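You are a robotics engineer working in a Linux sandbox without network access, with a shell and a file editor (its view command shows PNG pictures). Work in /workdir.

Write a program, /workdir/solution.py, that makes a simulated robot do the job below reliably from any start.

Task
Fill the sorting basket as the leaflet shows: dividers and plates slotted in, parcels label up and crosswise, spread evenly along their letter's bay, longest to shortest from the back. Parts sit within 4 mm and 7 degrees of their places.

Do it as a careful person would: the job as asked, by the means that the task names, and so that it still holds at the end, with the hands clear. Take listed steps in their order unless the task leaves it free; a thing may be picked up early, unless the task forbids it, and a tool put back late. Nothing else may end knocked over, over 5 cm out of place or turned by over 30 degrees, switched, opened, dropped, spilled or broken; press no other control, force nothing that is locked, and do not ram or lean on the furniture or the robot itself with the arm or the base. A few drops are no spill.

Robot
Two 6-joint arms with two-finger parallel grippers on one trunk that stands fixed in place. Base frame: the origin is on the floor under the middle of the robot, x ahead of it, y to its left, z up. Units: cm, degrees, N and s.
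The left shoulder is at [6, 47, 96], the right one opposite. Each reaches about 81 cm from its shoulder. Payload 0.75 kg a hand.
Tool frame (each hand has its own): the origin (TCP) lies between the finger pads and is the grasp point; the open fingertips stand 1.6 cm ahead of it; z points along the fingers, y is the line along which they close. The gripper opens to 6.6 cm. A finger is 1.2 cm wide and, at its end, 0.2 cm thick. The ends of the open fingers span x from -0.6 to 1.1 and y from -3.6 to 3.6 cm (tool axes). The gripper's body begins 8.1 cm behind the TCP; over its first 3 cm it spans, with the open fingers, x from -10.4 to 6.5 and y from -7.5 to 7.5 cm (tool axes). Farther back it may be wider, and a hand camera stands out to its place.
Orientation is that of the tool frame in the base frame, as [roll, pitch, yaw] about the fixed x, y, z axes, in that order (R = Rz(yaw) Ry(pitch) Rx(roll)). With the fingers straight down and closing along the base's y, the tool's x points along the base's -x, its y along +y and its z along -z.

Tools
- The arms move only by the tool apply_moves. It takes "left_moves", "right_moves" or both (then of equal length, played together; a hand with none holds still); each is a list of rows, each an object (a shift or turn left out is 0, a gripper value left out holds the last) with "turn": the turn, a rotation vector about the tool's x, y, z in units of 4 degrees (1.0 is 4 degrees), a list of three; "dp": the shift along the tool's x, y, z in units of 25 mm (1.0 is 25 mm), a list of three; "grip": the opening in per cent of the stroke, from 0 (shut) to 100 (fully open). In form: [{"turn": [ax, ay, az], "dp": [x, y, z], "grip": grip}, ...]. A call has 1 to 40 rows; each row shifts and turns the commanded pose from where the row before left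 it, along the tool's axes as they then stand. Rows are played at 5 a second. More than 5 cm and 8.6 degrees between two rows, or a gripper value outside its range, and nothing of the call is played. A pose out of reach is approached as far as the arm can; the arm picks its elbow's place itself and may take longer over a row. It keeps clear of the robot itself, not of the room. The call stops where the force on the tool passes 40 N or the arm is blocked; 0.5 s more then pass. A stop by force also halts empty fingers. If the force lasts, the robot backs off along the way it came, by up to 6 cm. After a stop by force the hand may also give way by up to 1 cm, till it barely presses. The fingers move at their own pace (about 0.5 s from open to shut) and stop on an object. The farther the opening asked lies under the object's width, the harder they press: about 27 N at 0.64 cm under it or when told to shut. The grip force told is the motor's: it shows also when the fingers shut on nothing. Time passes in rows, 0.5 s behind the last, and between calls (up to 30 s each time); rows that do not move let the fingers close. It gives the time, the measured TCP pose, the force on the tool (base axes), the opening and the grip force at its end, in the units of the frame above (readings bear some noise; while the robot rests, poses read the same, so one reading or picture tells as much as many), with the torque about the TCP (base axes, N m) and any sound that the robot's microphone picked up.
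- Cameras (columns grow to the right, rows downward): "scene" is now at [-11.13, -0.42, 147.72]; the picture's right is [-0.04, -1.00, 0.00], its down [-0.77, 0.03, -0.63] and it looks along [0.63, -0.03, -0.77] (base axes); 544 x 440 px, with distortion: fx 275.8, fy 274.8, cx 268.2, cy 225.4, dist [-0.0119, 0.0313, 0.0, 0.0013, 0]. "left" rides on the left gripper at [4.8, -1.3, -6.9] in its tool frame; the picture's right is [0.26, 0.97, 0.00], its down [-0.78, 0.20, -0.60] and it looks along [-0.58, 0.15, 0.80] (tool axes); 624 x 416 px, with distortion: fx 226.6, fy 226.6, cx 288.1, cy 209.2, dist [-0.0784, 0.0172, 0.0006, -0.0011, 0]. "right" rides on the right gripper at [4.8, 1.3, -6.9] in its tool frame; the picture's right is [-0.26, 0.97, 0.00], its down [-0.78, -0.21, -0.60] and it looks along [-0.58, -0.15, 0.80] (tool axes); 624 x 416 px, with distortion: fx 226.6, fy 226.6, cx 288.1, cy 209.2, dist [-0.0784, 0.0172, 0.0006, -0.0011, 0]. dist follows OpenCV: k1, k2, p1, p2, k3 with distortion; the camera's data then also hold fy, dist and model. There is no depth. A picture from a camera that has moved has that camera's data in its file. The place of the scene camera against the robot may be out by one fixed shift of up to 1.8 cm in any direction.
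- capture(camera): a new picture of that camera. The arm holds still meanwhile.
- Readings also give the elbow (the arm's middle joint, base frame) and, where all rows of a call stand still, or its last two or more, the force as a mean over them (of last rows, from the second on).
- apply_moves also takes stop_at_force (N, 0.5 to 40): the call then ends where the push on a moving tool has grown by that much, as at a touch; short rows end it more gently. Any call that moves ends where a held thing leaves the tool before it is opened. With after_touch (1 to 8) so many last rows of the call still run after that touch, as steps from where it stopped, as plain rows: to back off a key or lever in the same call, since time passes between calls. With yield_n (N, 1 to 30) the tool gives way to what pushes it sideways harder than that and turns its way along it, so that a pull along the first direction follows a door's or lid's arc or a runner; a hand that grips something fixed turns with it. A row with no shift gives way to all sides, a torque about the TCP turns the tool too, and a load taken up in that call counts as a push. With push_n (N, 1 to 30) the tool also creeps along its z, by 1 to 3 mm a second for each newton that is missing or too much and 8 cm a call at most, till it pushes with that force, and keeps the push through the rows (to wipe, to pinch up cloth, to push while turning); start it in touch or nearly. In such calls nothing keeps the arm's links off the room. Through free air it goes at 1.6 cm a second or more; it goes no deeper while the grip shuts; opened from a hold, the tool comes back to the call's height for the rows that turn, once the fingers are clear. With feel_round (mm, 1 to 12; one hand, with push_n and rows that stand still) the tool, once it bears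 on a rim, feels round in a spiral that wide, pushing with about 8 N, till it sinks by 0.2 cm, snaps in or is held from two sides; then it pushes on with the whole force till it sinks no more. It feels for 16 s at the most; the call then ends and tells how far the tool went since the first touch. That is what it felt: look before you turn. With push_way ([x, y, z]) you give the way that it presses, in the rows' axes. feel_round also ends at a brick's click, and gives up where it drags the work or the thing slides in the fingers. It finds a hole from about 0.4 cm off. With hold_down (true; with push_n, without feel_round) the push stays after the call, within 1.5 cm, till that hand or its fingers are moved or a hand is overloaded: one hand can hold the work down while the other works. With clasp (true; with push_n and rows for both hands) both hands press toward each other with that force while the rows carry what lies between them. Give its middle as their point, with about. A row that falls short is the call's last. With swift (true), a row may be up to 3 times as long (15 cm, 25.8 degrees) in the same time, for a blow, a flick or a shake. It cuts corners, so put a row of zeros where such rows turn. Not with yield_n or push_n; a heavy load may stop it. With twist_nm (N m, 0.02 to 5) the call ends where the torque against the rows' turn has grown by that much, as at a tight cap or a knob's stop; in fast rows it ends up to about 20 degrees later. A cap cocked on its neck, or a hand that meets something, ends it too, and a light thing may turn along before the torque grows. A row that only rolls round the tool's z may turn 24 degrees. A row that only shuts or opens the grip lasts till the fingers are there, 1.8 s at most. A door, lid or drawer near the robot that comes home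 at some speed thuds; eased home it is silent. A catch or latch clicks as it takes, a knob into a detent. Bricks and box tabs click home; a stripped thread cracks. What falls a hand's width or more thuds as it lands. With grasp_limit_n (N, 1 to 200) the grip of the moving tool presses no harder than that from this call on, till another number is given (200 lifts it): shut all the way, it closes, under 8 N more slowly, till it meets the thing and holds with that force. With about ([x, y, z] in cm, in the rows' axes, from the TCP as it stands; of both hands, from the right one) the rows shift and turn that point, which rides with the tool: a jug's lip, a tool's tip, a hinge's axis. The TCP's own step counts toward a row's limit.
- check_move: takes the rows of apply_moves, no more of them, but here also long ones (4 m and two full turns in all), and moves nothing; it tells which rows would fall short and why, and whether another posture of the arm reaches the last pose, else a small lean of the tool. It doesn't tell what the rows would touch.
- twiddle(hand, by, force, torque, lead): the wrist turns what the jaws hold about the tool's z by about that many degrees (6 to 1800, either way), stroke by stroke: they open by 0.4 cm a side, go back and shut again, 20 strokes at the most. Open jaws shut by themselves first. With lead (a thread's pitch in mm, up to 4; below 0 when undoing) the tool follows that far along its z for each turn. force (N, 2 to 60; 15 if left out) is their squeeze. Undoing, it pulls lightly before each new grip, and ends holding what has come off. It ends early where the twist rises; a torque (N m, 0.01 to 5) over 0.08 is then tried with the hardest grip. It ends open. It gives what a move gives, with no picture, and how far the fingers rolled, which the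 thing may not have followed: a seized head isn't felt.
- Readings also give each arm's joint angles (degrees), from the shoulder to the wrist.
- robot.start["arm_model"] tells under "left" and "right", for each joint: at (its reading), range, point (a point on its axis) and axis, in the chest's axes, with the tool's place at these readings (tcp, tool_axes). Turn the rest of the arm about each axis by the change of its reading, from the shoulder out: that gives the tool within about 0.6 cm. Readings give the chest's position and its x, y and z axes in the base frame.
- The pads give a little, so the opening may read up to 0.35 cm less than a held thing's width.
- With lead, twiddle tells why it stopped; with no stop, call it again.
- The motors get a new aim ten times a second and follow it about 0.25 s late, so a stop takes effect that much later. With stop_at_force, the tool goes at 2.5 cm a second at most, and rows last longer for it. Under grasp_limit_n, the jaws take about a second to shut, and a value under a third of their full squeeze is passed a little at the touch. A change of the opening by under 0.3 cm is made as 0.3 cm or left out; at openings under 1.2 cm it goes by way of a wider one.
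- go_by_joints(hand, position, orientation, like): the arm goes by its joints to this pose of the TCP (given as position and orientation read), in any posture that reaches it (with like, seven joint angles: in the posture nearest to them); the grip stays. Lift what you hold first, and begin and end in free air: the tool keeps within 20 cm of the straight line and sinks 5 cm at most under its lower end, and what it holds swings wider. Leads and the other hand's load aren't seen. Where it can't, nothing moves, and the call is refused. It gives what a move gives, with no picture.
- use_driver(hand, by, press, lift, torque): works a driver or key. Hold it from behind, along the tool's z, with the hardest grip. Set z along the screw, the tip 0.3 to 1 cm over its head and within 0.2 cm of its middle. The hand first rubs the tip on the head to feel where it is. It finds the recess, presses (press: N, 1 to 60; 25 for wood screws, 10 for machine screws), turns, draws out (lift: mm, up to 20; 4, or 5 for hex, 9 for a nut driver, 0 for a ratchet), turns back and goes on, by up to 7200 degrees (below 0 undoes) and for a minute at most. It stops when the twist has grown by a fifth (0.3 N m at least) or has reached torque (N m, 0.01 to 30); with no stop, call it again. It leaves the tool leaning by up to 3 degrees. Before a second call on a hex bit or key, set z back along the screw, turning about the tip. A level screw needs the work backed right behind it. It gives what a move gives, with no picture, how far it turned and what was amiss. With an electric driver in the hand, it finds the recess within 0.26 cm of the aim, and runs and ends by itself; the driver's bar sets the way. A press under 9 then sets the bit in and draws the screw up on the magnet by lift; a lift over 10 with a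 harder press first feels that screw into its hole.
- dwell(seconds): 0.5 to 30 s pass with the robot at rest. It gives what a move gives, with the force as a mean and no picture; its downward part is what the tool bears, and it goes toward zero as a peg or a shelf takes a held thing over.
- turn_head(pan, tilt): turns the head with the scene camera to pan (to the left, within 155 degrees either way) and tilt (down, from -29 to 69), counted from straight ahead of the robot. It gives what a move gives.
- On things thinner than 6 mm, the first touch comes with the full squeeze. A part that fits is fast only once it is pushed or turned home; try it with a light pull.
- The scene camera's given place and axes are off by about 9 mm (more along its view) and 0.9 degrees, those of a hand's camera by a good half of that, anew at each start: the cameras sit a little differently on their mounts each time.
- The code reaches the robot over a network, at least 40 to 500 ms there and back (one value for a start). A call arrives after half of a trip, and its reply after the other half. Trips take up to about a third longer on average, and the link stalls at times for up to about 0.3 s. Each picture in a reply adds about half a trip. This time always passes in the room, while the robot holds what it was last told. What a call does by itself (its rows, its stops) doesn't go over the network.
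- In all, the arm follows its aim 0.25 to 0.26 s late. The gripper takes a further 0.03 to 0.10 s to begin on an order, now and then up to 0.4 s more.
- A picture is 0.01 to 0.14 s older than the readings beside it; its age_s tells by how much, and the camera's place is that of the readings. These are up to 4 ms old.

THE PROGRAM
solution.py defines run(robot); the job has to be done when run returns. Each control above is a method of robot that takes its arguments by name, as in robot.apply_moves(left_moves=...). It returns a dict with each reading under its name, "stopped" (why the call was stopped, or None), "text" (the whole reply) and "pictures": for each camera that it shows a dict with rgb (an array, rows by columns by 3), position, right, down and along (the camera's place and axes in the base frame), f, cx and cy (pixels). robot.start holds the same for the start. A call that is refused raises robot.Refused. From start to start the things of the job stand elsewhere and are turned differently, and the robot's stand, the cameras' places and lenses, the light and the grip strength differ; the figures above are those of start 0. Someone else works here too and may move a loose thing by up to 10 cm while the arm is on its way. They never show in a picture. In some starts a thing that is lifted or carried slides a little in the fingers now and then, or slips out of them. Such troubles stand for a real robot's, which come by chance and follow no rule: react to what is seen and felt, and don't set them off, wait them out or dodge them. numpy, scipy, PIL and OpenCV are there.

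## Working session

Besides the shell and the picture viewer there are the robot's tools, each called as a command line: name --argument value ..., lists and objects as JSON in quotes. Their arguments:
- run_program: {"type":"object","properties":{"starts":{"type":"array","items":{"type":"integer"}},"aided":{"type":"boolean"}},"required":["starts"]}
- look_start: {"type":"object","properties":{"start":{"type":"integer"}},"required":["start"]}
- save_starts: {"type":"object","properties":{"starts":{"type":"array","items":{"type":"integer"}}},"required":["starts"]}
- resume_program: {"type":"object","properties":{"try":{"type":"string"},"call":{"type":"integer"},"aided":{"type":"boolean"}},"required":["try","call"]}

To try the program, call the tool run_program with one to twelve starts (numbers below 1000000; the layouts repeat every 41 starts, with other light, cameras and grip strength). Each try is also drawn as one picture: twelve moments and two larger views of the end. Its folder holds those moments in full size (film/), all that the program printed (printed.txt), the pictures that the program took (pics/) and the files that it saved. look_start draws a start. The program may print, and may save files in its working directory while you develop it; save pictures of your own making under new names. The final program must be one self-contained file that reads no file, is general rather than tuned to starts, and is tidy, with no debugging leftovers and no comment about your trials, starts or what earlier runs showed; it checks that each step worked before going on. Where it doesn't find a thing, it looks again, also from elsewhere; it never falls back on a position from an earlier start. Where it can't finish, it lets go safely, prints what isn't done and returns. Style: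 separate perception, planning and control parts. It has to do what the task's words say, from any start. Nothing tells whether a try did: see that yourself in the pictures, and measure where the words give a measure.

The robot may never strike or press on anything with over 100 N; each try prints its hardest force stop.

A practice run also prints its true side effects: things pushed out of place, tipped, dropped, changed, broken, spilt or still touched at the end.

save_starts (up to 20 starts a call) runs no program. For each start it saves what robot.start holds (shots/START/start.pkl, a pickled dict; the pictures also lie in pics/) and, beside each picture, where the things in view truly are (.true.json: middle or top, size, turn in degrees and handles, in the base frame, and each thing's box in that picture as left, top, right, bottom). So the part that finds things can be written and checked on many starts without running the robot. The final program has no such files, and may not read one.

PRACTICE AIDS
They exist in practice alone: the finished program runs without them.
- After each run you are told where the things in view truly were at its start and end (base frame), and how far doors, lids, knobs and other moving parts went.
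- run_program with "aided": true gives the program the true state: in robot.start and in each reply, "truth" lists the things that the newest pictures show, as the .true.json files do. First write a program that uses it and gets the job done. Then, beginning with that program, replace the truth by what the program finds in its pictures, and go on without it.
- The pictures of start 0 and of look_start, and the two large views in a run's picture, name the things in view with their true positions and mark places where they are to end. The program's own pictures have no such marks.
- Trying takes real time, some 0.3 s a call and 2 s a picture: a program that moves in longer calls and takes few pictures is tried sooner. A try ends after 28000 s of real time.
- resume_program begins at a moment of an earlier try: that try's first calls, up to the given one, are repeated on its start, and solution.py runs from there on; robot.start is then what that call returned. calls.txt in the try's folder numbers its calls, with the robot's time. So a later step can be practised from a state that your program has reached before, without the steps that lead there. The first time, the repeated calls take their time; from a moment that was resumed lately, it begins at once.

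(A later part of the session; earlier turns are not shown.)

```bash
cd /workdir && cat src/44_parts.py src/50_routes.py
```

```text
# ======================================================================================================================
# Perception: finding parts by their labels and by their shapes
# ======================================================================================================================

ON_LEVEL = (0.6, 0.6, 0.03, 0.3, 0.3, 10.0)  # the doubt about a part that rests on a known level
AT_A_SLANT = (0.6, 0.6, 0.15, 10.0, 10.0, 10.0)
LABEL_MATCH = 0.86  # the least score of a label that is recognised


@dataclass(eq=False)
class Zone:
    """Views of what lies round a centre."""
    views: list
    centre: np.ndarray
    radius: float

    def has(self, pose, margin=0.0):
        return np.linalg.norm(pose[:2, 3] - self.centre[:2]) < self.radius + margin


def sheet(half, cell):
    """The points of a level picture that is centred on the origin."""
    x, y = np.meshgrid(*[np.arange(-round(size / cell), round(size / cell) + 1) * cell for size in half])
    return np.dstack([x, y, np.zeros_like(x)])


def scan(picture, cell, template, yaws, noise, most):
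    """Where a turned template best correlates with a level picture, as scores with poses in the picture's frame."""
    middle, found = (np.array(picture.shape[::-1]) - 1) / 2, []
    kernel = (template - template.mean()) / template.std() / template.size
    for yaw in yaws:
        turned = cv2.warpAffine(picture, cv2.getRotationMatrix2D(tuple(middle), float(yaw), 1), picture.shape[::-1])
        spread = cv2.blur(turned ** 2, template.shape[::-1]) - cv2.blur(turned, template.shape[::-1]) ** 2
        scores = cv2.filter2D(turned, -1, kernel) / np.sqrt(spread.clip(0) + noise ** 2)
        peaks = np.argwhere((scores == cv2.dilate(scores, np.ones((7, 7)))) & (scores > 0.25))
        peaks = peaks[(abs(peaks[:, ::-1] - middle) <= middle - np.array(template.shape[::-1]) // 2).all(axis=1)]
        for peak in peaks[np.argsort(-scores[tuple(peaks.T)])[:most]]:
            found.append((scores[tuple(peak)], yaw, (peak[::-1] - middle) * cell))
    best = []
    for score, yaw, place in sorted(found, key=lambda item: -item[0]):
        pose = turn("z", yaw) @ shift(*place)
        if all(np.linalg.norm((pose - kept)[:3, 3]) > 2.0 for _, kept in best):
            best.append((score, pose))
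            if len(best) == most:
                break
    return best


@functools.cache
def label_pattern(parcel, blur, cell):
    """Points on the top of a parcel in and round its label, and how bright they look through a blur."""
    half, fine = label_half(parcel), 0.02
    on_paper = apply(turn("z", -parcel.label_skew), sheet(half + 1.5, fine))
    canvas = (abs(on_paper[..., :2]) <= half).all(axis=-1).astype(np.float32)
    middle, scale = (np.array(canvas.shape[::-1]) - 1) / 2, parcel.letter_height / fine
    strokes = [np.round(np.array(stroke) * scale + middle).astype(np.int32) for stroke in LETTERS[parcel.letter]]
    cv2.polylines(canvas, strokes, False, 0, round(0.11 * scale))
    points = sheet(half + [0.55, 0.2], cell)
    values = sample(cv2.GaussianBlur(canvas, (0, 0), blur / fine), points[..., :2] / fine + middle)
    return points + [0, 0, parcel.size[2] / 2], values


@functools.lru_cache(maxsize=200)
def paleness(view, sigma):
    """Brightness in which paper stands out from all that is coloured."""
    return cv2.GaussianBlur(np.sqrt(view.rgb.min(axis=-1).astype(np.float32)), (0, 0), sigma)


def pixel_size(view, pose):
    return np.linalg.norm(pose[:3, 3] - view.pose[:3, 3]) / view.focal[0]


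def spot_labels(view, parcel, pose, radius, yaws, most=1):
    """Scores and poses of the parcel, shifted and turned in the plane of its label, at which its label seems to be."""
    cell = 0.18
    points, values = label_pattern(parcel, 0.16, cell)
    pixels = view.project(apply(pose, sheet([radius + 3.6] * 2, cell) + [0, 0, parcel.size[2] / 2]))
    picture = sample(paleness(view, round(max(0.12 / pixel_size(view, pose), 0.5), 1)), pixels)
    return [(score, pose @ at) for score, at in scan(picture, cell, values, yaws, 0.3, most)]


def detail(pictures, seen, sigma=5.0):
    """What is left of a stack of pictures without shade and gloss, at the pixels that are seen."""
    def nearby(values):
        return ndimage.gaussian_filter(values * seen, (0, sigma, sigma), mode="constant", truncate=2.5)

    share = nearby(np.ones_like(pictures[:1])) + 1e-6
    fine = pictures - nearby(pictures) / share
    energy = nearby(fine ** 2) / share
    fine = (fine / np.sqrt(energy + 0.3 * energy[:, seen].mean(axis=1)[:, None, None] + 1e-6))[:, seen]
    return (fine - fine.mean(axis=1, keepdims=True)) / (fine.std(axis=1, keepdims=True) + 1e-6)


def fit_label(view, parcel, pose, doubt, frame=np.eye(4)):
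    """Moves a parcel until its label matches the view."""
    size, fit = pixel_size(view, pose), Fit(pose, 0.0, 0.0)

    def misfit(poses, blur):
        points, values = label_pattern(parcel, round(float(np.hypot(blur, size)), 2), 0.1)
        pixels = view.project(apply(poses[:, None], points))
        seen = sample(view.free, pixels[0]) > 0.99
        fit.score, fit.seen = 0.0, seen.mean()
        if fit.seen < 0.4:
            return np.zeros((len(poses), 0)), np.zeros(0)
        found, values = detail(sample(paleness(view, round(blur / size, 1)), pixels), seen), detail(values[None], seen)
        fit.score = np.mean(found[0] * values[0])
        return (found - values) / 0.6, np.full(seen.sum(), 0.1)

    fit.pose = refine(misfit, pose, doubt, frame, (0.2, 0.2, 0.14, 0.14, 0.1, 0.1, 0.1))[0]
    return fit


@functools.lru_cache(maxsize=30)
def tints(view):
    """How green, how warm and how bright each pixel is. The first two do not change with shade."""
    red, green, blue = cv2.split(np.log(smoothed(view, 1.2) + 4))
    return np.dstack([green - (red + blue) / 2, red - blue, (red + green + blue) / 3])


def board_tint(views, world):
    """The tint of the bare board beside the basket."""
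    x, y = grid(np.arange(-16, 17), np.r_[-42:-23, 24:43])
    values = []
    for view in views:
        pixels = view.project(apply(world.board, np.column_stack([x, y, np.zeros(len(x))])))
        columns, rows = np.round(pixels[sample(view.free, pixels) > 0.99]).astype(int).T
        values.append(tints(view)[rows, columns])
    values = np.vstack(values)
    tint = np.median(values, axis=0)
    for _ in range(3):
        tint = np.median(values[(abs(values - tint) < [0.025, 0.06, 1.0]).all(axis=1)], axis=0)
    return tint


def ramp(values, zero, one):
    return np.clip((values - zero) / (one - zero), 0, 1)


def likeness(view, part):
    """About 1 where a pixel has the part's colour, and 0 elsewhere."""
    green, warm, bright = cv2.split(tints(view) - view.board_tint)
    if part.kind == "plate":
        colour = {"A": ramp(warm, -0.13, -0.37), "B": ramp(green - 0.4 * warm.clip(0), 0.06, 0.22),
                  "C": ramp(warm, 0.6, 0.95) * ramp(green, 0.0, 0.15)}[part.letter]
        return cv2.morphologyEx(colour, cv2.MORPH_CLOSE, np.ones((7, 7)))
    grey = ramp(warm, 0.36, 0.2) * ramp(warm, -0.35, -0.2) * ramp(green, -0.22, -0.12)
    not_board = ramp(green - 0.15 * warm.clip(0) + 0.02 * bright.clip(-0.8, 0), -0.006, -0.034)
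    return grey * (np.maximum(not_board, ramp(bright, 0.3, 0.55)) if part.kind == "divider" else not_board)


def spot_shapes(zone, part, lie, world, most):
    """Poses in a zone at which something of the part's colour has its footprint, for one way in which it may lie."""
    cell, extent, middle = 0.3, abs(lie[:3, :3]) @ part.size, shift(*zone.centre[:2])
    places = apply(middle, sheet([zone.radius + extent[:2].max() / 2 + 1] * 2, cell))
    places[..., 2] = world.ground(places)
    levels = places + np.multiply.outer([0.35 * extent[2], extent[2] - 0.1], [[[0, 0, 1]]])
    filled, looks = 0.0, 0.05
    for view in zone.views:
        pixels = view.project(levels)
        nearness = 25 / np.linalg.norm(places - view.pose[:3, 3], axis=-1)
        weight = sample(view.free, pixels).min(axis=0) * nearness ** 4
        filled, looks = filled + weight * sample(likeness(view, part), pixels).min(axis=0), looks + weight
    footprint = (abs(sheet(extent[:2] / 2 + 1.2, cell)[..., :2]) < extent[:2] / 2 + 0.05).all(axis=-1)
    picture, template = (cv2.GaussianBlur(np.float32(each), (0, 0), 1.0)
                         for each in (filled / looks * world.on_table(places), footprint))
    spots = scan(picture, cell, template, np.arange(0, 180, min(12, 60 / extent[0])), 0.06, most)
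    poses = [middle @ pose for score, pose in spots if score > 0.45]
    return [shift(z=world.ground(pose[:3, 3]) + extent[2] / 2) @ pose @ lie for pose in poses]


def fit_shape(views, part, pose, relief):
    """Moves a part at rest until its outline matches the views in which most of it shows."""
    foot = pose[2, 3] - abs(pose[2, :3]) @ part.size / 2
    slotted = part.kind != "parcel" and abs(pose[2, 2]) > 0.7
    level = foot + (2.1 if slotted else 0.7)
    outline = apply(pose, box_edges(-part.size / 2, part.size / 2, 1.0))
    shows = [sample(view.free, view.project(outline)).mean() / pixel_size(view, pose) for view in views]
    views = [views[k].down_to(level, relief) for k in np.argsort(shows)[::-1][:3] if shows[k] >= 0.5 * max(shows)]
    return fit_outline(views, [likeness(view, part) for view in views], shape_of(part), pose, ON_LEVEL,
                       reaches=(0.9, 0.6, 0.45, 0.45, 0.45), count=120 if part.kind == "divider" else 60,
                       lowest=level if slotted else 0.0)


def fit_level_label(view, parcel, pose, doubt=ON_LEVEL, loose=AT_A_SLANT, frame=np.eye(4)):
    """Fits a label within the doubt, unless the looser doubt lets it tilt and so explains it clearly better."""
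    level = fit_label(view, parcel, pose, doubt, frame)
    if not 0.35 < level.score < 0.93:
        return level
    tilted = fit_label(view, parcel, level.pose, loose, frame)
    return tilted if tilted.score > level.score + 0.035 else level


def find_labelled(zone, parcels, world):
    """The poses of those parcels whose labels show in a zone. Level ones are picked out first."""
    spots, found = [], {}
    for parcel, view in itertools.product(parcels, zone.views):
        level = shift(*zone.centre[:2], BOARD_TOP + parcel.size[2] / 2)
        for score, pose in spot_labels(view, parcel, level, zone.radius, range(0, 360, 15), most=3):
            ray = pose[:3, 3] - view.pose[:3, 3]
            pose = shift(*(ray / ray[2] * (world.ground(pose[:3, 3]) - BOARD_TOP))) @ pose
            if score > 0.68 and world.on_table(pose[:3, 3]) and world.is_free(pose[:3, 3], without=parcels):
                spots += [(parcel, view, each) for each in pose @ FLIPS[:2]]

    def is_open(parcel, view, pose):
        labels = [view.project(apply(at, [(0, 0, each.size[2] / 2)]))[0] for each, at in [(parcel, pose), *found.items()]]
        return parcel not in found and all(np.hypot(*(labels[0] - taken)) * pixel_size(view, pose) > 2.0
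                                           for taken in labels[1:])

    for doubt, least in ((ON_LEVEL, LABEL_MATCH + 0.03), (AT_A_SLANT, LABEL_MATCH)):
        fits = [(parcel, view, fit_label(view, parcel, pose, doubt)) for parcel, view, pose in spots
                if is_open(parcel, view, pose)]
        options = [(fit.score - 0.1 * (1 - fit.seen) - 0.3 * pixel_size(view, fit.pose), parcel, view, fit.pose)
                   for parcel, view, fit in fits if fit.score > least and fit.seen > 0.6]
        for _, parcel, view, pose in sorted(options, key=lambda option: -option[0]):
            if is_open(parcel, view, pose):
                found[parcel] = pose
    return found


def shape_options(zone, parts, world):
    """Where in a zone these parts may lie, judged by their outlines: each as a merit, a part and a pose."""
    relief, options = Relief(world), []
    bare = Zone([view.down_to(BASKET_FLOOR + 0.6, relief) for view in zone.views], zone.centre, zone.radius)
    for part in parts:
        is_parcel = part.kind == "parcel"
        lies = [turn("x", 180), turn("x", 90), turn("y", 90)] if is_parcel else [np.eye(4), turn("x", 90)]
        for rank, lie in enumerate(lies):
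            for pose in spot_shapes(bare, part, lie, world, most=3):
                fit = fit_shape(zone.views, part, pose, relief)
                if fit.score > (0.4 if is_parcel else 0.5) and fit.seen > 0.4 and world.is_free(fit.pose[:3, 3]):
                    options.append((fit.score + 0.2 * fit.seen - 0.1 * min(rank, 1), part, fit.pose))
    return options


def find_parts(zones, parts, world):
    """Enters those of the parts that show in the zones in the world: by their labels, then by their outlines."""
    for zone in zones:
        nearby = [parcel for parcel in PARCELS if (zone.has(world.poses[parcel], 5.0) if parcel in world.poses
                                                   else parcel in parts)]
        world.poses.update(find_labelled(zone, nearby, world))
    for kind in (PLATES, DIVIDERS, PARCELS):
        options = {}
        while missing := [part for part in kind if part in parts and part not in world.poses]:
            options.update({zone: shape_options(zone, missing, world) for zone in zones if zone not in options})
            ranked = [(*option, zone) for zone in zones for option in options[zone] if option[1] in missing]
            if not ranked:
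                break
            _, part, pose, zone = max(ranked, key=lambda option: option[0])
            world.poses[part] = pose if part.kind == "parcel" else turned_like(pose, world.target(part))
            del options[zone]


def refit_resting(view, part, world):
    """The pose of a part that lies about where it is expected, or None if the view does not show it there."""
    pose = world.poses[part]
    if part.kind != "parcel" or pose[2, 2] < 0.7:
        fit = fit_shape([view], part, pose, Relief(world, without=part))
        return fit.pose if fit.score > 0.4 and fit.seen > 0.15 else None
    view = view.down_to(pose[2, 3] + part.size[2] / 2, Relief(world, without=part))
    for start in [pose] + [spot for _, spot in spot_labels(view, part, pose, 1.5, range(-20, 21, 10))]:
        fit = fit_level_label(view, part, start)
        if fit.score > LABEL_MATCH and fit.seen > 0.55:
            return fit.pose
    return None


def refit_held(view, part, pose, tool):
    """The pose of a held part that may have slid in the fingers, or None if the view does not tell."""
    doubt, loose = (0.5, 0.25, 0.5, 0.3, 0.3, 1.0), np.array([0.5, 0.25, 0.5, 1.0, 10.0, 1.0])
    if part.kind == "divider":
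        return None
    if part.kind == "plate":
        fit = fit_outline([view], [likeness(view, part)], shape_of(part), pose, 0.4 * loose, frame=tool)
        return fit.pose if fit.score > 0.6 and fit.seen > 0.25 else None
    if np.allclose(view.tool, tool):
        view = view.unmasked()
    facing, best = [each for each in pose @ FLIPS if faces(each, view)], Fit(None, LABEL_MATCH, 1.0)
    for sunk in (None, 0.0, 0.8, 1.6):
        starts = facing if sunk is None else [
            spot for each in facing
            for _, spot in spot_labels(view, part, each @ shift(z=-sunk), 1.5, range(-20, 21, 10))]
        for fit in (fit_level_label(view, part, start, doubt, loose, tool) for start in starts):
            fit.score += 0.005 * fit.pose[:3, 0] @ pose[:3, 0]
            if fit.seen > 0.55 and fit.score > best.score:
                best = fit
        if best.score > LABEL_MATCH + 0.04:
            break
    return best.pose


def faces(pose, view):
    """Whether the top of a part is turned toward a camera."""
    return pose[:3, 2] @ unit((view.pose - pose)[:3, 3]) > 0.35
# ======================================================================================================================
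# Planning: obstacles, routes and viewpoints
# ======================================================================================================================

class Obstacles(Relief):
    """Tells how far points are from touching anything. It knows the greatest height within each of its margins."""

    MARGINS = np.array([0.0, 0.25, 0.5, 0.75, 1.0, 1.5, 2.25, 3.0], np.float32)
    GROUND_GRACE = 0.4  # the hand may come this much nearer to the ground than to other things

    def __init__(self, world, without=None):
        super().__init__(world, without, world.stands, self.GROUND_GRACE)
        self.heights = np.stack([self._widened(margin) for margin in self.MARGINS], axis=-1)
        self.airborne = []  # functions that give the distance of points from something in the air

    def _widened(self, margin):
        steps = np.arange(-margin, margin + 0.01, self.CELL)
        return cv2.dilate(self.heights, (np.hypot(*np.meshgrid(steps, steps)) < margin + 0.05).astype(np.uint8))

    def clearance(self, points):
        """The least clearance of each set of points."""
        gaps = points[..., 2:].astype(np.float32) - self.at(points)
        least = np.minimum(gaps.min(axis=-2), self.MARGINS).max(axis=-1)
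        return np.min([least] + [distance(points).min(axis=-1) for distance in self.airborne], axis=0)


def plan_route(obstacles, hand, start, goal, points, margin=2.9):
    """Joint angles that take these points of the tool frame from the start to the goal, over all obstacles."""
    ends = obstacles.clearance(apply(tool_pose(hand, np.array([start, goal])), points))
    best, best_lack = None, np.inf
    raisings = [np.array([0, -by, bend * by, 0, -(bend - 1) * by, 0]) for by in (5, 10, 17, 26) for bend in (0, 0.6)]
    choices = itertools.product([np.zeros(6)] + raisings, repeat=2)
    for first, last in sorted(choices, key=lambda pair: -pair[0][1] - pair[1][1]):
        corners = np.array([start, *np.clip([start + first, goal + last], JOINT_LOW - 4, JOINT_HIGH + 4), goal])
        along = np.r_[0, np.cumsum(np.linalg.norm(np.diff(corners, axis=0) * JOINT_LEVER, axis=1) + 1e-6)]
        stations = np.linspace(0, along[-1], int(along[-1] / 1.2) + 2)
        path = np.column_stack([np.interp(stations, along, column) for column in corners.T])
        wanted = np.minimum(ends[0] + 0.25 * (stations - 2).clip(0), ends[1] + 0.25 * (stations[::-1] - 2).clip(0))
        clearance = obstacles.clearance(apply(tool_pose(hand, path), points))
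        lack = (np.minimum(wanted, margin) - clearance).max() + 10 * (clearance.min() < min(0.2, *ends))
        if lack < best_lack:
            best, best_lack = corners[1:], lack
        if lack < 0.3:
            break
    if best_lack > 2.0:
        raise Trouble(f"no free route for the {hand} arm")
    return best


@dataclass
class Viewpoints:
    joints: np.ndarray
    tilt: np.ndarray
    distance: np.ndarray
    sight: np.ndarray  # the direction from the camera to what it looks at


def find_viewpoints(obstacles, hand, mount, target, distances, points, lowest=0.0):
    """Postures from which the hand's camera has a free look at a target, past its own fingers."""
    tilt, azimuth, roll, distance = grid((0, 13, 26, 39, 52), range(0, 360, 30), range(0, 360, 30), distances)
    sights = shift(*target) @ turn("z", azimuth) @ turn("y", 180 - tilt) @ turn("z", roll) @ shift(z=-distance)
    tools = sights @ inverse(shift(*mount[:3, 3]) @ turn("y", -14) @ turn("x", -5 * SIDE[hand]))
    joints = solve_joints(hand, tools)
    usable = np.nonzero((joint_room(joints) > 4) & ((tilt > 0) | (azimuth == 0)))[0]
    room = apply(tools[usable], points)
    rays = target - np.linspace(2.5, 20, 24)[:, None] * sights[usable, None, :3, 2]
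    usable = usable[(obstacles.clearance(room) > 2.2) & (room[..., 2].min(axis=1, initial=np.inf) > lowest)
                    & (obstacles.clearance(rays) > 0.2)]
    return Viewpoints(joints[usable], tilt[usable], distance[usable], sights[usable, :3, 2])


def travel(joints, start):
    return np.linalg.norm((joints - start) * JOINT_LEVER, axis=-1)
```

```bash
cd /workdir && cat src/52_grips.py src/54_basket_plans.py
```

```text
# ======================================================================================================================
# Planning: grips, handovers and the way of a part to its place
# ======================================================================================================================

PAD = np.array([0.15, 0.0, 0.9])  # where the fingers press, in the tool frame
LEAST_CLEARANCE = 0.24


@dataclass
class Grips:
    """Ways to hold a part: the tool's poses in the part's frame, and what each costs."""
    poses: np.ndarray
    widths: np.ndarray
    costs: np.ndarray

    @staticmethod
    def only(pose, width):
        return Grips(pose[None], np.array([width]), np.zeros(1))

    def __getitem__(self, index):
        return Grips(self.poses[index], self.widths[index], self.costs[index])

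    def charged(self, costs):
        return Grips(self.poses, self.widths, self.costs + costs)

    def possible(self, most=None):
        """The numbers of the cheapest grips that can be used."""
        return np.argsort(self.costs)[:np.isfinite(self.costs).sum()][:most]


@functools.cache
def grips_of(part):
    """All the grips that hold a part by two opposite faces."""
    length, width, height = part.size
    if part.kind == "parcel":
        along = [x for x in (0, 0.7, -0.7, 1.4, -1.4, 2.1, -2.1) if abs(x) < length / 2 - 0.8]
        levels = [z for z in (0, 0.4, -0.4) if abs(z) < height / 2 - 0.45]
        spots = [(1, (x, 0, z), 0.35 * abs(x) + 0.3 * abs(z)) for x in along for z in levels]
        spots += [(2, (x, 0, 0), 1.0 + 0.35 * abs(x)) for x in along]
        spots += [(0, (0, 0, z), 0.5 + 0.3 * abs(z)) for z in levels if length < FULL_OPENING - 1]
    elif part.kind == "divider":
        spots = [(1, (x, 0, 1.9), 0.03 * x * x) for x in (0, 2, -2, 4, -4, 6, -6, 8, -8)]
    else:
        spots = [(1, (0, 0, 1.3), 0.0)] + [(1, (x, 0, z), 1.5) for x in (-1.0, 1.0) for z in (1.7, 0.7, 0.0)]
        spots += [(0, (0, 0, z), 1.5) for z in (1.5, 0.3)] + [(0, (0, y, -0.6), 12.0) for y in (-0.6, 0.6)]
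    closing = {0: turn("z", 90), 1: np.eye(4), 2: turn("x", 90)}
    angle, roll = grid(range(0, 360, 10), (0, 180))
    turns = turn("y", angle) @ turn("z", roll) @ shift(*-PAD)
    grips = Grips(np.concatenate([shift(*spot) @ closing[axis] @ turns for axis, spot, _ in spots]),
                  np.repeat([part.size[axis] for axis, _, _ in spots], len(turns)),
                  np.repeat([cost for _, _, cost in spots], len(turns)))
    body = apply(grips.poses, np.vstack(list(BODY_POINTS.values())))
    return grips[box_distance(body, -part.size / 2, part.size / 2).min(axis=1) > 0.8]


def held_points(part, grip):
    """Points on the edges of a held part, in the tool frame."""
    return apply(inverse(grip), box_edges(-part.size / 2, part.size / 2, 0.9))


@dataclass
class Reach:
    """How a hand takes a part from a resting pose, or leaves it there."""
    hand: str
    pose: np.ndarray
    grip: np.ndarray
    width: float
    tool: np.ndarray
    opening: float
    lift: float


def way_up(tool, lift, load=None):
    """Tool poses that lead up from a grip and a little toward the robot. Fingers without a load first draw back."""
    rise = np.linspace(0, lift, 7)[:, None]
    straight = {"parcel": 2.0, "plate": 4.0, "divider": 8.0}[load.kind] if load else 3.0
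    back = np.minimum(rise, 0.0 if load else 3.0)
    poses = np.repeat(tool[..., None, :, :], len(rise), axis=-3)
    poses[..., :3, 3] += (rise - back) * [0, 0, 1] - back * poses[..., :3, 2] - (rise - straight).clip(0) * [0.17, 0, 0]
    return poses


class Access:
    """The cheapest way for a hand to use each grip on a part at one resting pose.

    Where the hand has no room to stand square to a parcel, it tips the parcel about its length.
    """

    def __init__(self, obstacles, hand, part, pose, grips, tipping_cost=0.12):
        self.obstacles, self.hand, self.part, self.pose, self.grips = obstacles, hand, part, pose, grips
        self.height = abs(pose[2, :3]) @ part.size
        ring = pose[:3, 3] + np.column_stack(grid((-4, 0, 4), (-4, 0, 4), (0,)))
        top = obstacles.at(np.vstack([ring, apply(pose, box_corners(part.size / 2))]))[:, -1].max()
        self.lift = np.clip(top + 2.0 - (pose[2, 3] - self.height / 2), 6.0, 13.0)
        self.costs = np.full(len(grips.costs), np.inf)
        self.tools, self.openings = pose @ grips.poses, grips.widths.copy()
        usable = (abs(self.tools[:, 2, 1]) < 0.35) & (self.tools[:, 2, 2] < -0.25) & np.isfinite(grips.costs)
        tips = (0, 7, -7, 13, -13, 19, -19, 25, -25, 30, -30) if part.kind == "parcel" else (0,)
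        for tip, (gap, gap_cost) in itertools.product(tips, ((1.0, 0.0), (0.45, 0.8))):
            least = tipping_cost * abs(tip) + gap_cost
            self._improve(np.nonzero(usable & (self.costs > least + 0.3))[0], tip, gap, least)

    def _tipped(self, index, tip):
        """The tools for a tipped parcel. It sinks back between the opening fingers, so it stays on their middle."""
        tools = self.pose @ self.grips.poses[index]
        sine, cosine = abs(np.sin(np.radians(tip))), np.cos(np.radians(tip))
        rise = (self.grips.widths[index] / 2 - 0.35) * sine - (self.height / 2 - 0.35) * (1 - cosine)
        middle = shift(*self.pose[:3, 3]) @ turn("z", np.degrees(np.arctan2(tools[:, 1, 1], tools[:, 0, 1])))
        return middle @ turn("y", tip) @ shift(z=rise / cosine) @ inverse(middle) @ tools

    def _other_way(self, index, tools, openings):
        """The tool poses, and the points that ride along, of the way on which the hand holds the part."""
        points = gripper_points(self.hand, self.grips.widths[index])
        if self.part.kind == "parcel":
            points = np.concatenate([points, held_points(self.part, self.grips.poses[index])], axis=1)
        return way_up(tools, self.lift, self.part)[:, 1:], points

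    def _improve(self, index, tip, gap, least):
        tools, widths = self._tipped(index, tip), self.grips.widths[index]
        openings = np.minimum(widths + 2 * gap + self.height * abs(np.sin(np.radians(tip))) / 2, FULL_OPENING)
        empty = way_up(tools, self.lift)
        joints = solve_joints(self.hand, np.concatenate([empty, way_up(tools, self.lift, self.part)], axis=1))
        lean = np.degrees(np.arccos(np.clip(-(self.pose @ self.grips.poses[index])[:, 2, 2], -1, 1)))
        costs = least + 0.02 * lean + joint_cost(joints)
        good = np.nonzero(costs < self.costs[index])[0]
        good = good[self.obstacles.clearance(apply(tools[good], gripper_points(self.hand, openings[good])))
                    > LEAST_CLEARANCE]
        if not len(good):
            return
        ways = [(empty[good], gripper_points(self.hand, openings[good])),
                self._other_way(index[good], tools[good], openings[good])]
        clearance = np.hstack([self.obstacles.clearance(apply(way, points[:, None])) for way, points in ways]).min(1)
        costs[good] += np.where(clearance > LEAST_CLEARANCE, 5.0 * (1.0 - clearance).clip(0) ** 2, np.inf)
        good = good[costs[good] < self.costs[index[good]]]
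        self.costs[index[good]], self.tools[index[good]] = costs[good], tools[good]
        self.openings[index[good]] = openings[good]

    def charged(self):
        return self.grips.charged(self.costs)

    def reach(self, number):
        return Reach(self.hand, self.pose, self.grips.poses[number], self.grips.widths[number], self.tools[number],
                     self.openings[number], self.lift)


class DragAccess(Access):
    """The ways for a hand to take hold of a parcel, drag it a little to its target, and leave it there."""

    def __init__(self, obstacles, hand, part, pose, target):
        self.drag = target @ inverse(pose)
        grips = grips_of(part)
        super().__init__(obstacles, hand, part, pose, grips[abs(grips.poses[:, 2, 1]) < 0.5], tipping_cost=0.2)

    def _other_way(self, index, tools, openings):
        return way_up(self.drag @ tools, self.lift), gripper_points(self.hand, openings)


def joint_cost(joints):
    """What it costs to go through these postures: more near the ends of the ranges, and infinite beyond them."""
    room = joint_room(joints).min(axis=-1)
    smooth = np.nan_to_num(abs(np.diff(joints, axis=-2)).max(axis=(-1, -2))) < 60
    return np.where((room > 0) & smooth, 1.5 * (1 - room / 14).clip(0) ** 2, np.inf)


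@dataclass
class Handover:
    """How the other hand takes a held part over in the air."""
    hand: str  # the hand that takes it
    pose: np.ndarray  # of the part
    grip: np.ndarray
    width: float


HANDOVER_GAP, HANDOVER_BACK = 0.7, 7.0


def hands_apart(giver, given, taken):
    """How far apart two hands stay while one closes in on a part and the other lets go of it."""
    distance = np.inf
    for hand, mine, theirs in ((giver, given, taken), (other(giver), taken, given)):
        points = gripper_points(other(hand), np.minimum(theirs.widths + HANDOVER_GAP, FULL_OPENING))[:, ::2]
        for back in (0.0, 2.5):
            near = apply(inverse(mine.poses) @ theirs.poses @ shift(z=-back), points)
            widths = mine.widths[:, None]
            distance = np.minimum(distance, gripper_distance(hand, near, widths, widths + 2 * HANDOVER_GAP).min(axis=1))
    return distance


def meeting_pose(obstacles, world, part, giver, given, taken):
    """A pose of the part over the basket at which both hands reach their grips, with its cost."""
    x, y, z, yaw, pitch, roll = grid((-7, 0), (-6, 0, 6), (101, 107), range(0, 360, 30), (-60, -30, 0, 30, 60),
                                     range(0, 360, 30))
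    poses = shift(min(world.basket[0, 3], 44) + x, y, z) @ turn("z", yaw) @ turn("y", pitch) @ turn("x", roll)
    tools = {giver: poses @ given, other(giver): poses @ taken}
    ways = {hand: tools[hand][:, None] @ shift(z=[0, -HANDOVER_BACK]) for hand in HANDS}
    joints = {hand: solve_joints(hand, ways[hand]) for hand in HANDS}
    costs = 0.04 * (z - 101) + 0.01 * abs(y) + sum(joint_cost(joints[hand]) for hand in HANDS)
    for hand in HANDS:
        costs = costs + 0.004 * np.nan_to_num(abs(joints[hand][:, 0, [3, 5]]).sum(axis=1))
        costs[tools[hand][:, 1, 2] * SIDE[hand] > -0.35] = np.inf
    for best in np.argsort(costs)[:min(np.isfinite(costs).sum(), 60)]:
        points = [apply(ways[hand][best], gripper_points(hand, FULL_OPENING)).reshape(-1, 3) for hand in HANDS]
        if obstacles.clearance(np.vstack(points + [apply(poses[best], box_corners(part.size / 2))])) > 2.9:
            return poses[best], costs[best]
    return None, np.inf


@dataclass(order=True)
class Plan:
    cost: float = np.inf
    number: int = 0  # of the grip that it begins with
    step: object = field(default=None, compare=False)  # what to do next with the part in the hand


class Planner:
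    """Finds how a part gets to its place: at once, through the other hand, or by way of a rest and a new grip."""

    HANDOVER_COST, REST_COST = 5.0, 6.0

    def __init__(self, world, part, target):
        self.world, self.part, self.target = world, part, target
        self.obstacles = Obstacles(world, without=part)
        self.grips = grips_of(part)
        self.arrival = functools.cache(lambda hand: self._access(hand, target, self.grips))

    def _access(self, hand, pose, grips, **options):
        return Access(self.obstacles, hand, self.part, pose, grips, **options)

    def _leave(self, hand, held, pose, extra=0.0):
        access = self._access(hand, pose, held)
        costs = access.charged().costs + extra
        best = np.argmin(costs)
        return Plan(costs[best], best, access.reach(best))

    def _pass(self, hand, held, wanted, extra=0.0):
        """The best handover from one of the held grips to one of the wanted ones."""
        first, second = grid(held.possible(250), wanted.possible(250))
        given, taken = held.poses[first], wanted.poses[second]
        apart = np.linalg.norm(apply(given, [PAD]) - apply(taken, [PAD]), axis=-1)[:, 0]
        crossed = abs((given[:, :3, 1] * taken[:, :3, 1]).sum(axis=1)) < 0.5
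        wrists = np.linalg.norm(apply(given, [(0, 0, -10)]) - apply(taken, [(0, 0, -10)]), axis=-1)[:, 0]
        costs = np.where((crossed | (apart > 1.6)) & (wrists > 14), held.costs[first] + wanted.costs[second], np.inf)
        order = np.argsort(costs)[:np.isfinite(costs).sum()][:4000]
        plan, tried = Plan(), 0
        for batch in np.array_split(order, len(order) // 300 + 1):
            if not len(batch) or costs[batch[0]] + self.HANDOVER_COST + extra + 1.0 > plan.cost:
                break
            room = hands_apart(hand, held[first[batch]], wanted[second[batch]])
            totals = np.where(room > 0.45, costs[batch] + 4.0 * (1.3 - room).clip(0) ** 2, np.inf)
            for k in np.argsort(totals)[:min(np.isfinite(totals).sum(), 3)]:
                total, pair = totals[k] + self.HANDOVER_COST + extra, batch[k]
                if total + 1.0 < plan.cost and tried < 12:
                    tried += 1
                    pose, cost = meeting_pose(self.obstacles, self.world, self.part, hand, given[pair], taken[pair])
                    if total + cost < plan.cost:
                        step = Handover(other(hand), pose, taken[pair], wanted.widths[second[pair]])
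                        plan = Plan(total + cost, first[pair], step)
        return plan

    def _rests(self, hands, lie=np.eye(4)):
        """Free places for the part that these hands may well reach, the roomiest and handiest first."""
        world, part = self.world, self.part
        if part.kind != "parcel":
            slots = [world.target(each) for each in PARTS if each.kind == part.kind and each is not part]
            return [slot for slot in slots if all(difference(slot, taken)[0] > 2 for taken in world.poses.values())]
        half = abs(lie[:3, :3]) @ part.size / 2
        frames = [world.basket @ shift(x, y) for x in (-4, 0, 4) for y in BAY_Y.values()]
        frames += [world.board @ shift(x, y) for x in range(-12, 13, 3) for y in range(-39, 40, 3) if abs(y) > 25]
        poses = (np.array(frames)[:, None] @ flat_pose(0, 0, half[2], np.arange(0, 360, 90))).reshape(-1, 4, 4)
        outline = box_edges(-half - [0.2, 1.5, 0], half + [0.2, 1.5, 0], 0.6)
        points = apply(poses, outline[outline[:, 2] < 0.01 - half[2]])
        room = ((self.obstacles.at(points) < points[..., 2:] + 0.1).all(axis=1) * Obstacles.MARGINS).max(axis=1)
        spans = np.array([np.linalg.norm(poses[:, :3, 3] - SHOULDER[hand], axis=1) for hand in hands])
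        costs = (0.004 * (spans - 45) ** 2).sum(axis=0) - 0.5 * room
        usable = (room > 0) & (spans.max(axis=0) < 72) & (np.linalg.norm((poses - self.target)[:, :3, 3], axis=1) > 1)
        return list(poses[usable][np.argsort(costs[usable])] @ lie)

    def _relays(self, putter, most):
        """Rests from which a hand can bring the part straight to its place, each with what that costs."""
        for finisher in HANDS:
            arrival = self.arrival(finisher).charged()
            grips = arrival[arrival.possible(60)]
            onward = ((pose, self._access(finisher, pose, grips).charged().costs.min())
                      for pose in (self._rests({putter, finisher})[:80] if len(grips.costs) else ()))
            yield from itertools.islice((relay for relay in onward if np.isfinite(relay[1])), most)

    def _at_once(self, hand, held):
        return self._leave(hand, held, self.target)

    def _by_pass(self, hand, held):
        return self._pass(hand, held, self.arrival(other(hand)).charged())

    def _by_rest(self, hand, held):
        numbers = held.possible(150)
        plan = min((self._leave(hand, held[numbers], pose, self.REST_COST + onward)
                    for pose, onward in self._relays(hand, 16)), default=Plan())
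        return Plan(plan.cost, numbers[plan.number], plan.step)

    def _by_pass_and_rest(self, hand, held):
        plan, putter = Plan(), other(hand)
        for pose, onward in self._relays(putter, 6):
            if self.REST_COST + onward + self.HANDOVER_COST + 3.0 < plan.cost:
                wanted = self._access(putter, pose, self.grips).charged()
                plan = min(plan, self._pass(hand, held, wanted, self.REST_COST + onward))
        return plan

    def _by_rest_and_more(self, hand, held):
        plan = Plan()
        for pose in self._rests({hand})[:2]:
            option = self._leave(hand, held, pose, self.REST_COST)
            if option.cost < plan.cost:
                holds = {each: self._access(each, pose, self.grips).charged() for each in HANDS}
                plan = min(plan, Plan(option.cost + self._best(holds, 3)[1].cost, option.number, option.step))
        return plan

    def _best(self, holds, depth=5):
        """The best of the hands that can hold the part, with its plan. A longer way is tried only if it may pay."""
        ways = ((0.0, self._at_once), (10.0, self._by_pass), (18.0, self._by_rest), (26.0, self._by_pass_and_rest),
                (60.0, self._by_rest_and_more))
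        best_hand, best = None, Plan()
        for (worth_it, way), (hand, held) in itertools.product(ways[:depth], holds.items()):
            if len(held.possible()) and best.cost > worth_it + held.costs.min():
                plan = way(hand, held)
                if plan.cost < best.cost:
                    best_hand, best = hand, plan
        return best_hand, best

    def drag_from(self, pose):
        """How to drag a parcel that lies near its place, or None."""
        if self.part.kind != "parcel" or pose[2, 2] < 0.99 or not alike(pose, self.target, 1.8, 25.0):
            return None
        accesses = [DragAccess(self.obstacles, hand, self.part, pose, self.target) for hand in HANDS]
        best = min(accesses, key=lambda access: access.charged().costs.min())
        return next(map(best.reach, best.charged().possible(1)), None)

    def from_rest(self, pose):
        """How to take the part up, and what its whole way costs; that is infinite if there is no way."""
        picks = {hand: self._access(hand, pose, self.grips, tipping_cost=0.6) for hand in HANDS}
        hand, plan = self._best({hand: access.charged() for hand, access in picks.items()})
        return hand and picks[hand].reach(plan.number), plan.cost

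    def from_hand(self, hand, grip, width):
        """What to do with the part that a hand holds: a Reach, a Handover, or None if there is no way."""
        return self._best({hand: Grips.only(grip, width)})[1].step

    def set_down(self, hand, grip, width, origin):
        """Any way to be rid of the held part: back to its origin, or to a free place, on any of its faces."""
        lies = [turn("x", angle) for angle in (0, 180, 90, -90)] if self.part.kind == "parcel" else [np.eye(4)]
        for pose in [origin] + [pose for lie in lies for pose in self._rests({hand}, lie)[:24]]:
            plan = self._leave(hand, Grips.only(grip, width), pose)
            if np.isfinite(plan.cost):
                return plan.step
        raise Trouble(f"no place to set the {self.part.name} down")


# ======================================================================================================================
# Planning: sliding the basket within reach, and feeling for a slot
# ======================================================================================================================

RIM_BACK = 6.0  # how far from the rim a hand waits


def can_slide(world, goal):
    """Whether the basket gets to the goal without meeting anything on the board."""
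    points = np.vstack([apply(pose, box_edges(-half, half, 1.0)) for pose, half in world.boxes() + world.stands
                        if not world.in_basket(pose)])
    local = apply(inverse(blend(world.basket, goal)), points)
    return not (abs(local[..., :2]) < FLOOR_HALF + 1.0 + 0.2 * (local[..., 2:]).clip(0)).all(axis=-1).any()


def working_places(world):
    """Places to which the basket may be slid to bring it within reach, the usual one first."""
    x, y = world.home[:2, 3]
    usual = np.array([np.clip(40 - x, -13, 0), np.clip(-3 - y, -2, 2)])
    shifts = np.column_stack(grid((usual[0], max(usual[0] - 4, -15), min(usual[0] + 5, 0)), range(-4, 5, 2)))
    shifts = np.vstack([usual, np.unique(shifts, axis=0)])
    return [place for place in world.home @ shift(*shifts.T) if can_slide(world, place)]


def best_working_place(world, part):
    """The basket's place at which a part is most easily brought into it, with the cost of that."""
    best = np.inf, world.basket
    for place in working_places(world):
        trial = world.with_basket(place)
        cost = Planner(trial, part, trial.target(part)).from_rest(trial.poses[part])[1]
        best = min(best, (cost + 0.3 * difference(place, world.basket)[0], place), key=lambda option: option[0])
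    return best


def rim_grip(hand, start, goal):
    """A hand's pose in the basket frame for pinching its own half of the front rim at both poses of the basket."""
    y, lean, roll = grid((13.0, 10.0), range(-40, 41, 10), (90, -90))
    grips = shift(RIM_PINCH[0], SIDE[hand] * y, RIM_PINCH[1]) @ turn("x", 180 + lean) @ turn("z", roll) @ shift(*-PAD)
    tools = blend(start, goal, 4.0)[:, None] @ grips
    tools = np.concatenate([[start @ grips @ shift(z=-RIM_BACK), start @ grips], tools, tools[-1:] @ shift(z=-RIM_BACK)])
    costs = joint_cost(solve_joints(hand, np.swapaxes(tools, 0, 1))) + 0.03 * abs(lean) - 0.2 * y
    costs[(apply(grips, BODY_POINTS[hand])[..., 1] * SIDE[hand]).min(axis=1) < 1.8] = np.inf
    if not np.isfinite(costs.min()):
        raise Trouble(f"the basket's rim is out of the {hand} hand's reach")
    return grips[np.argmin(costs)]


def carried_along(pose, before, after):
    """A level pose as two hands that hold it have moved it, given their tools before and after."""
    old, new = (apply(np.array(tools), [PAD])[:, 0] @ [1, 1j, 0] for tools in (before, after))
    spin = np.angle((new[1] - new[0]) / (old[1] - old[0]))
    offset = new.mean() - old.mean() * np.exp(1j * spin)
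    return flat_pose(offset.real, offset.imag, 0, np.degrees(spin)) @ pose


class SlotSearch:
    """Where a slot may truly lie, given the places at which the foot of a part did not go in."""

    CATCH, SCATTER = 0.13, 0.17

    def __init__(self, part, seat):
        self.seat = seat @ shift(z=-part.size[2] / 2)
        self.ends = np.array([(-0.45, 0, 0), (0.45, 0, 0)]) * part.size
        across, more = grid(*[np.arange(-0.7, 0.71, 0.05)] * 2)
        if part.kind == "plate":
            self.offsets = shift(more, across)
        else:
            self.offsets = flat_pose(0, across, 0, np.degrees(more / self.ends[1, 0]))
        self.along_counts = part.kind == "plate"
        self.chances = (1 + (across ** 2 + more ** 2) / 0.3 ** 2) ** -2.0

    def _nearness(self, offset, width):
        gaps = (apply(self.offsets, self.ends) - apply(offset, self.ends)[..., None, :, :]) * [self.along_counts, 1, 0]
        return np.exp(-0.5 * (gaps ** 2).sum(axis=-1).max(axis=-1) / width ** 2)

    def failed_at(self, foot):
        self.chances *= 1 - 0.9 * self._nearness(inverse(self.seat) @ foot, self.CATCH)

    def best_guess(self):
        """The motion of the room that takes the planned seat to the likeliest one."""
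        best = np.argmax(self._nearness(self.offsets, self.SCATTER) @ self.chances)
        return self.seat @ self.offsets[best] @ inverse(self.seat)
```

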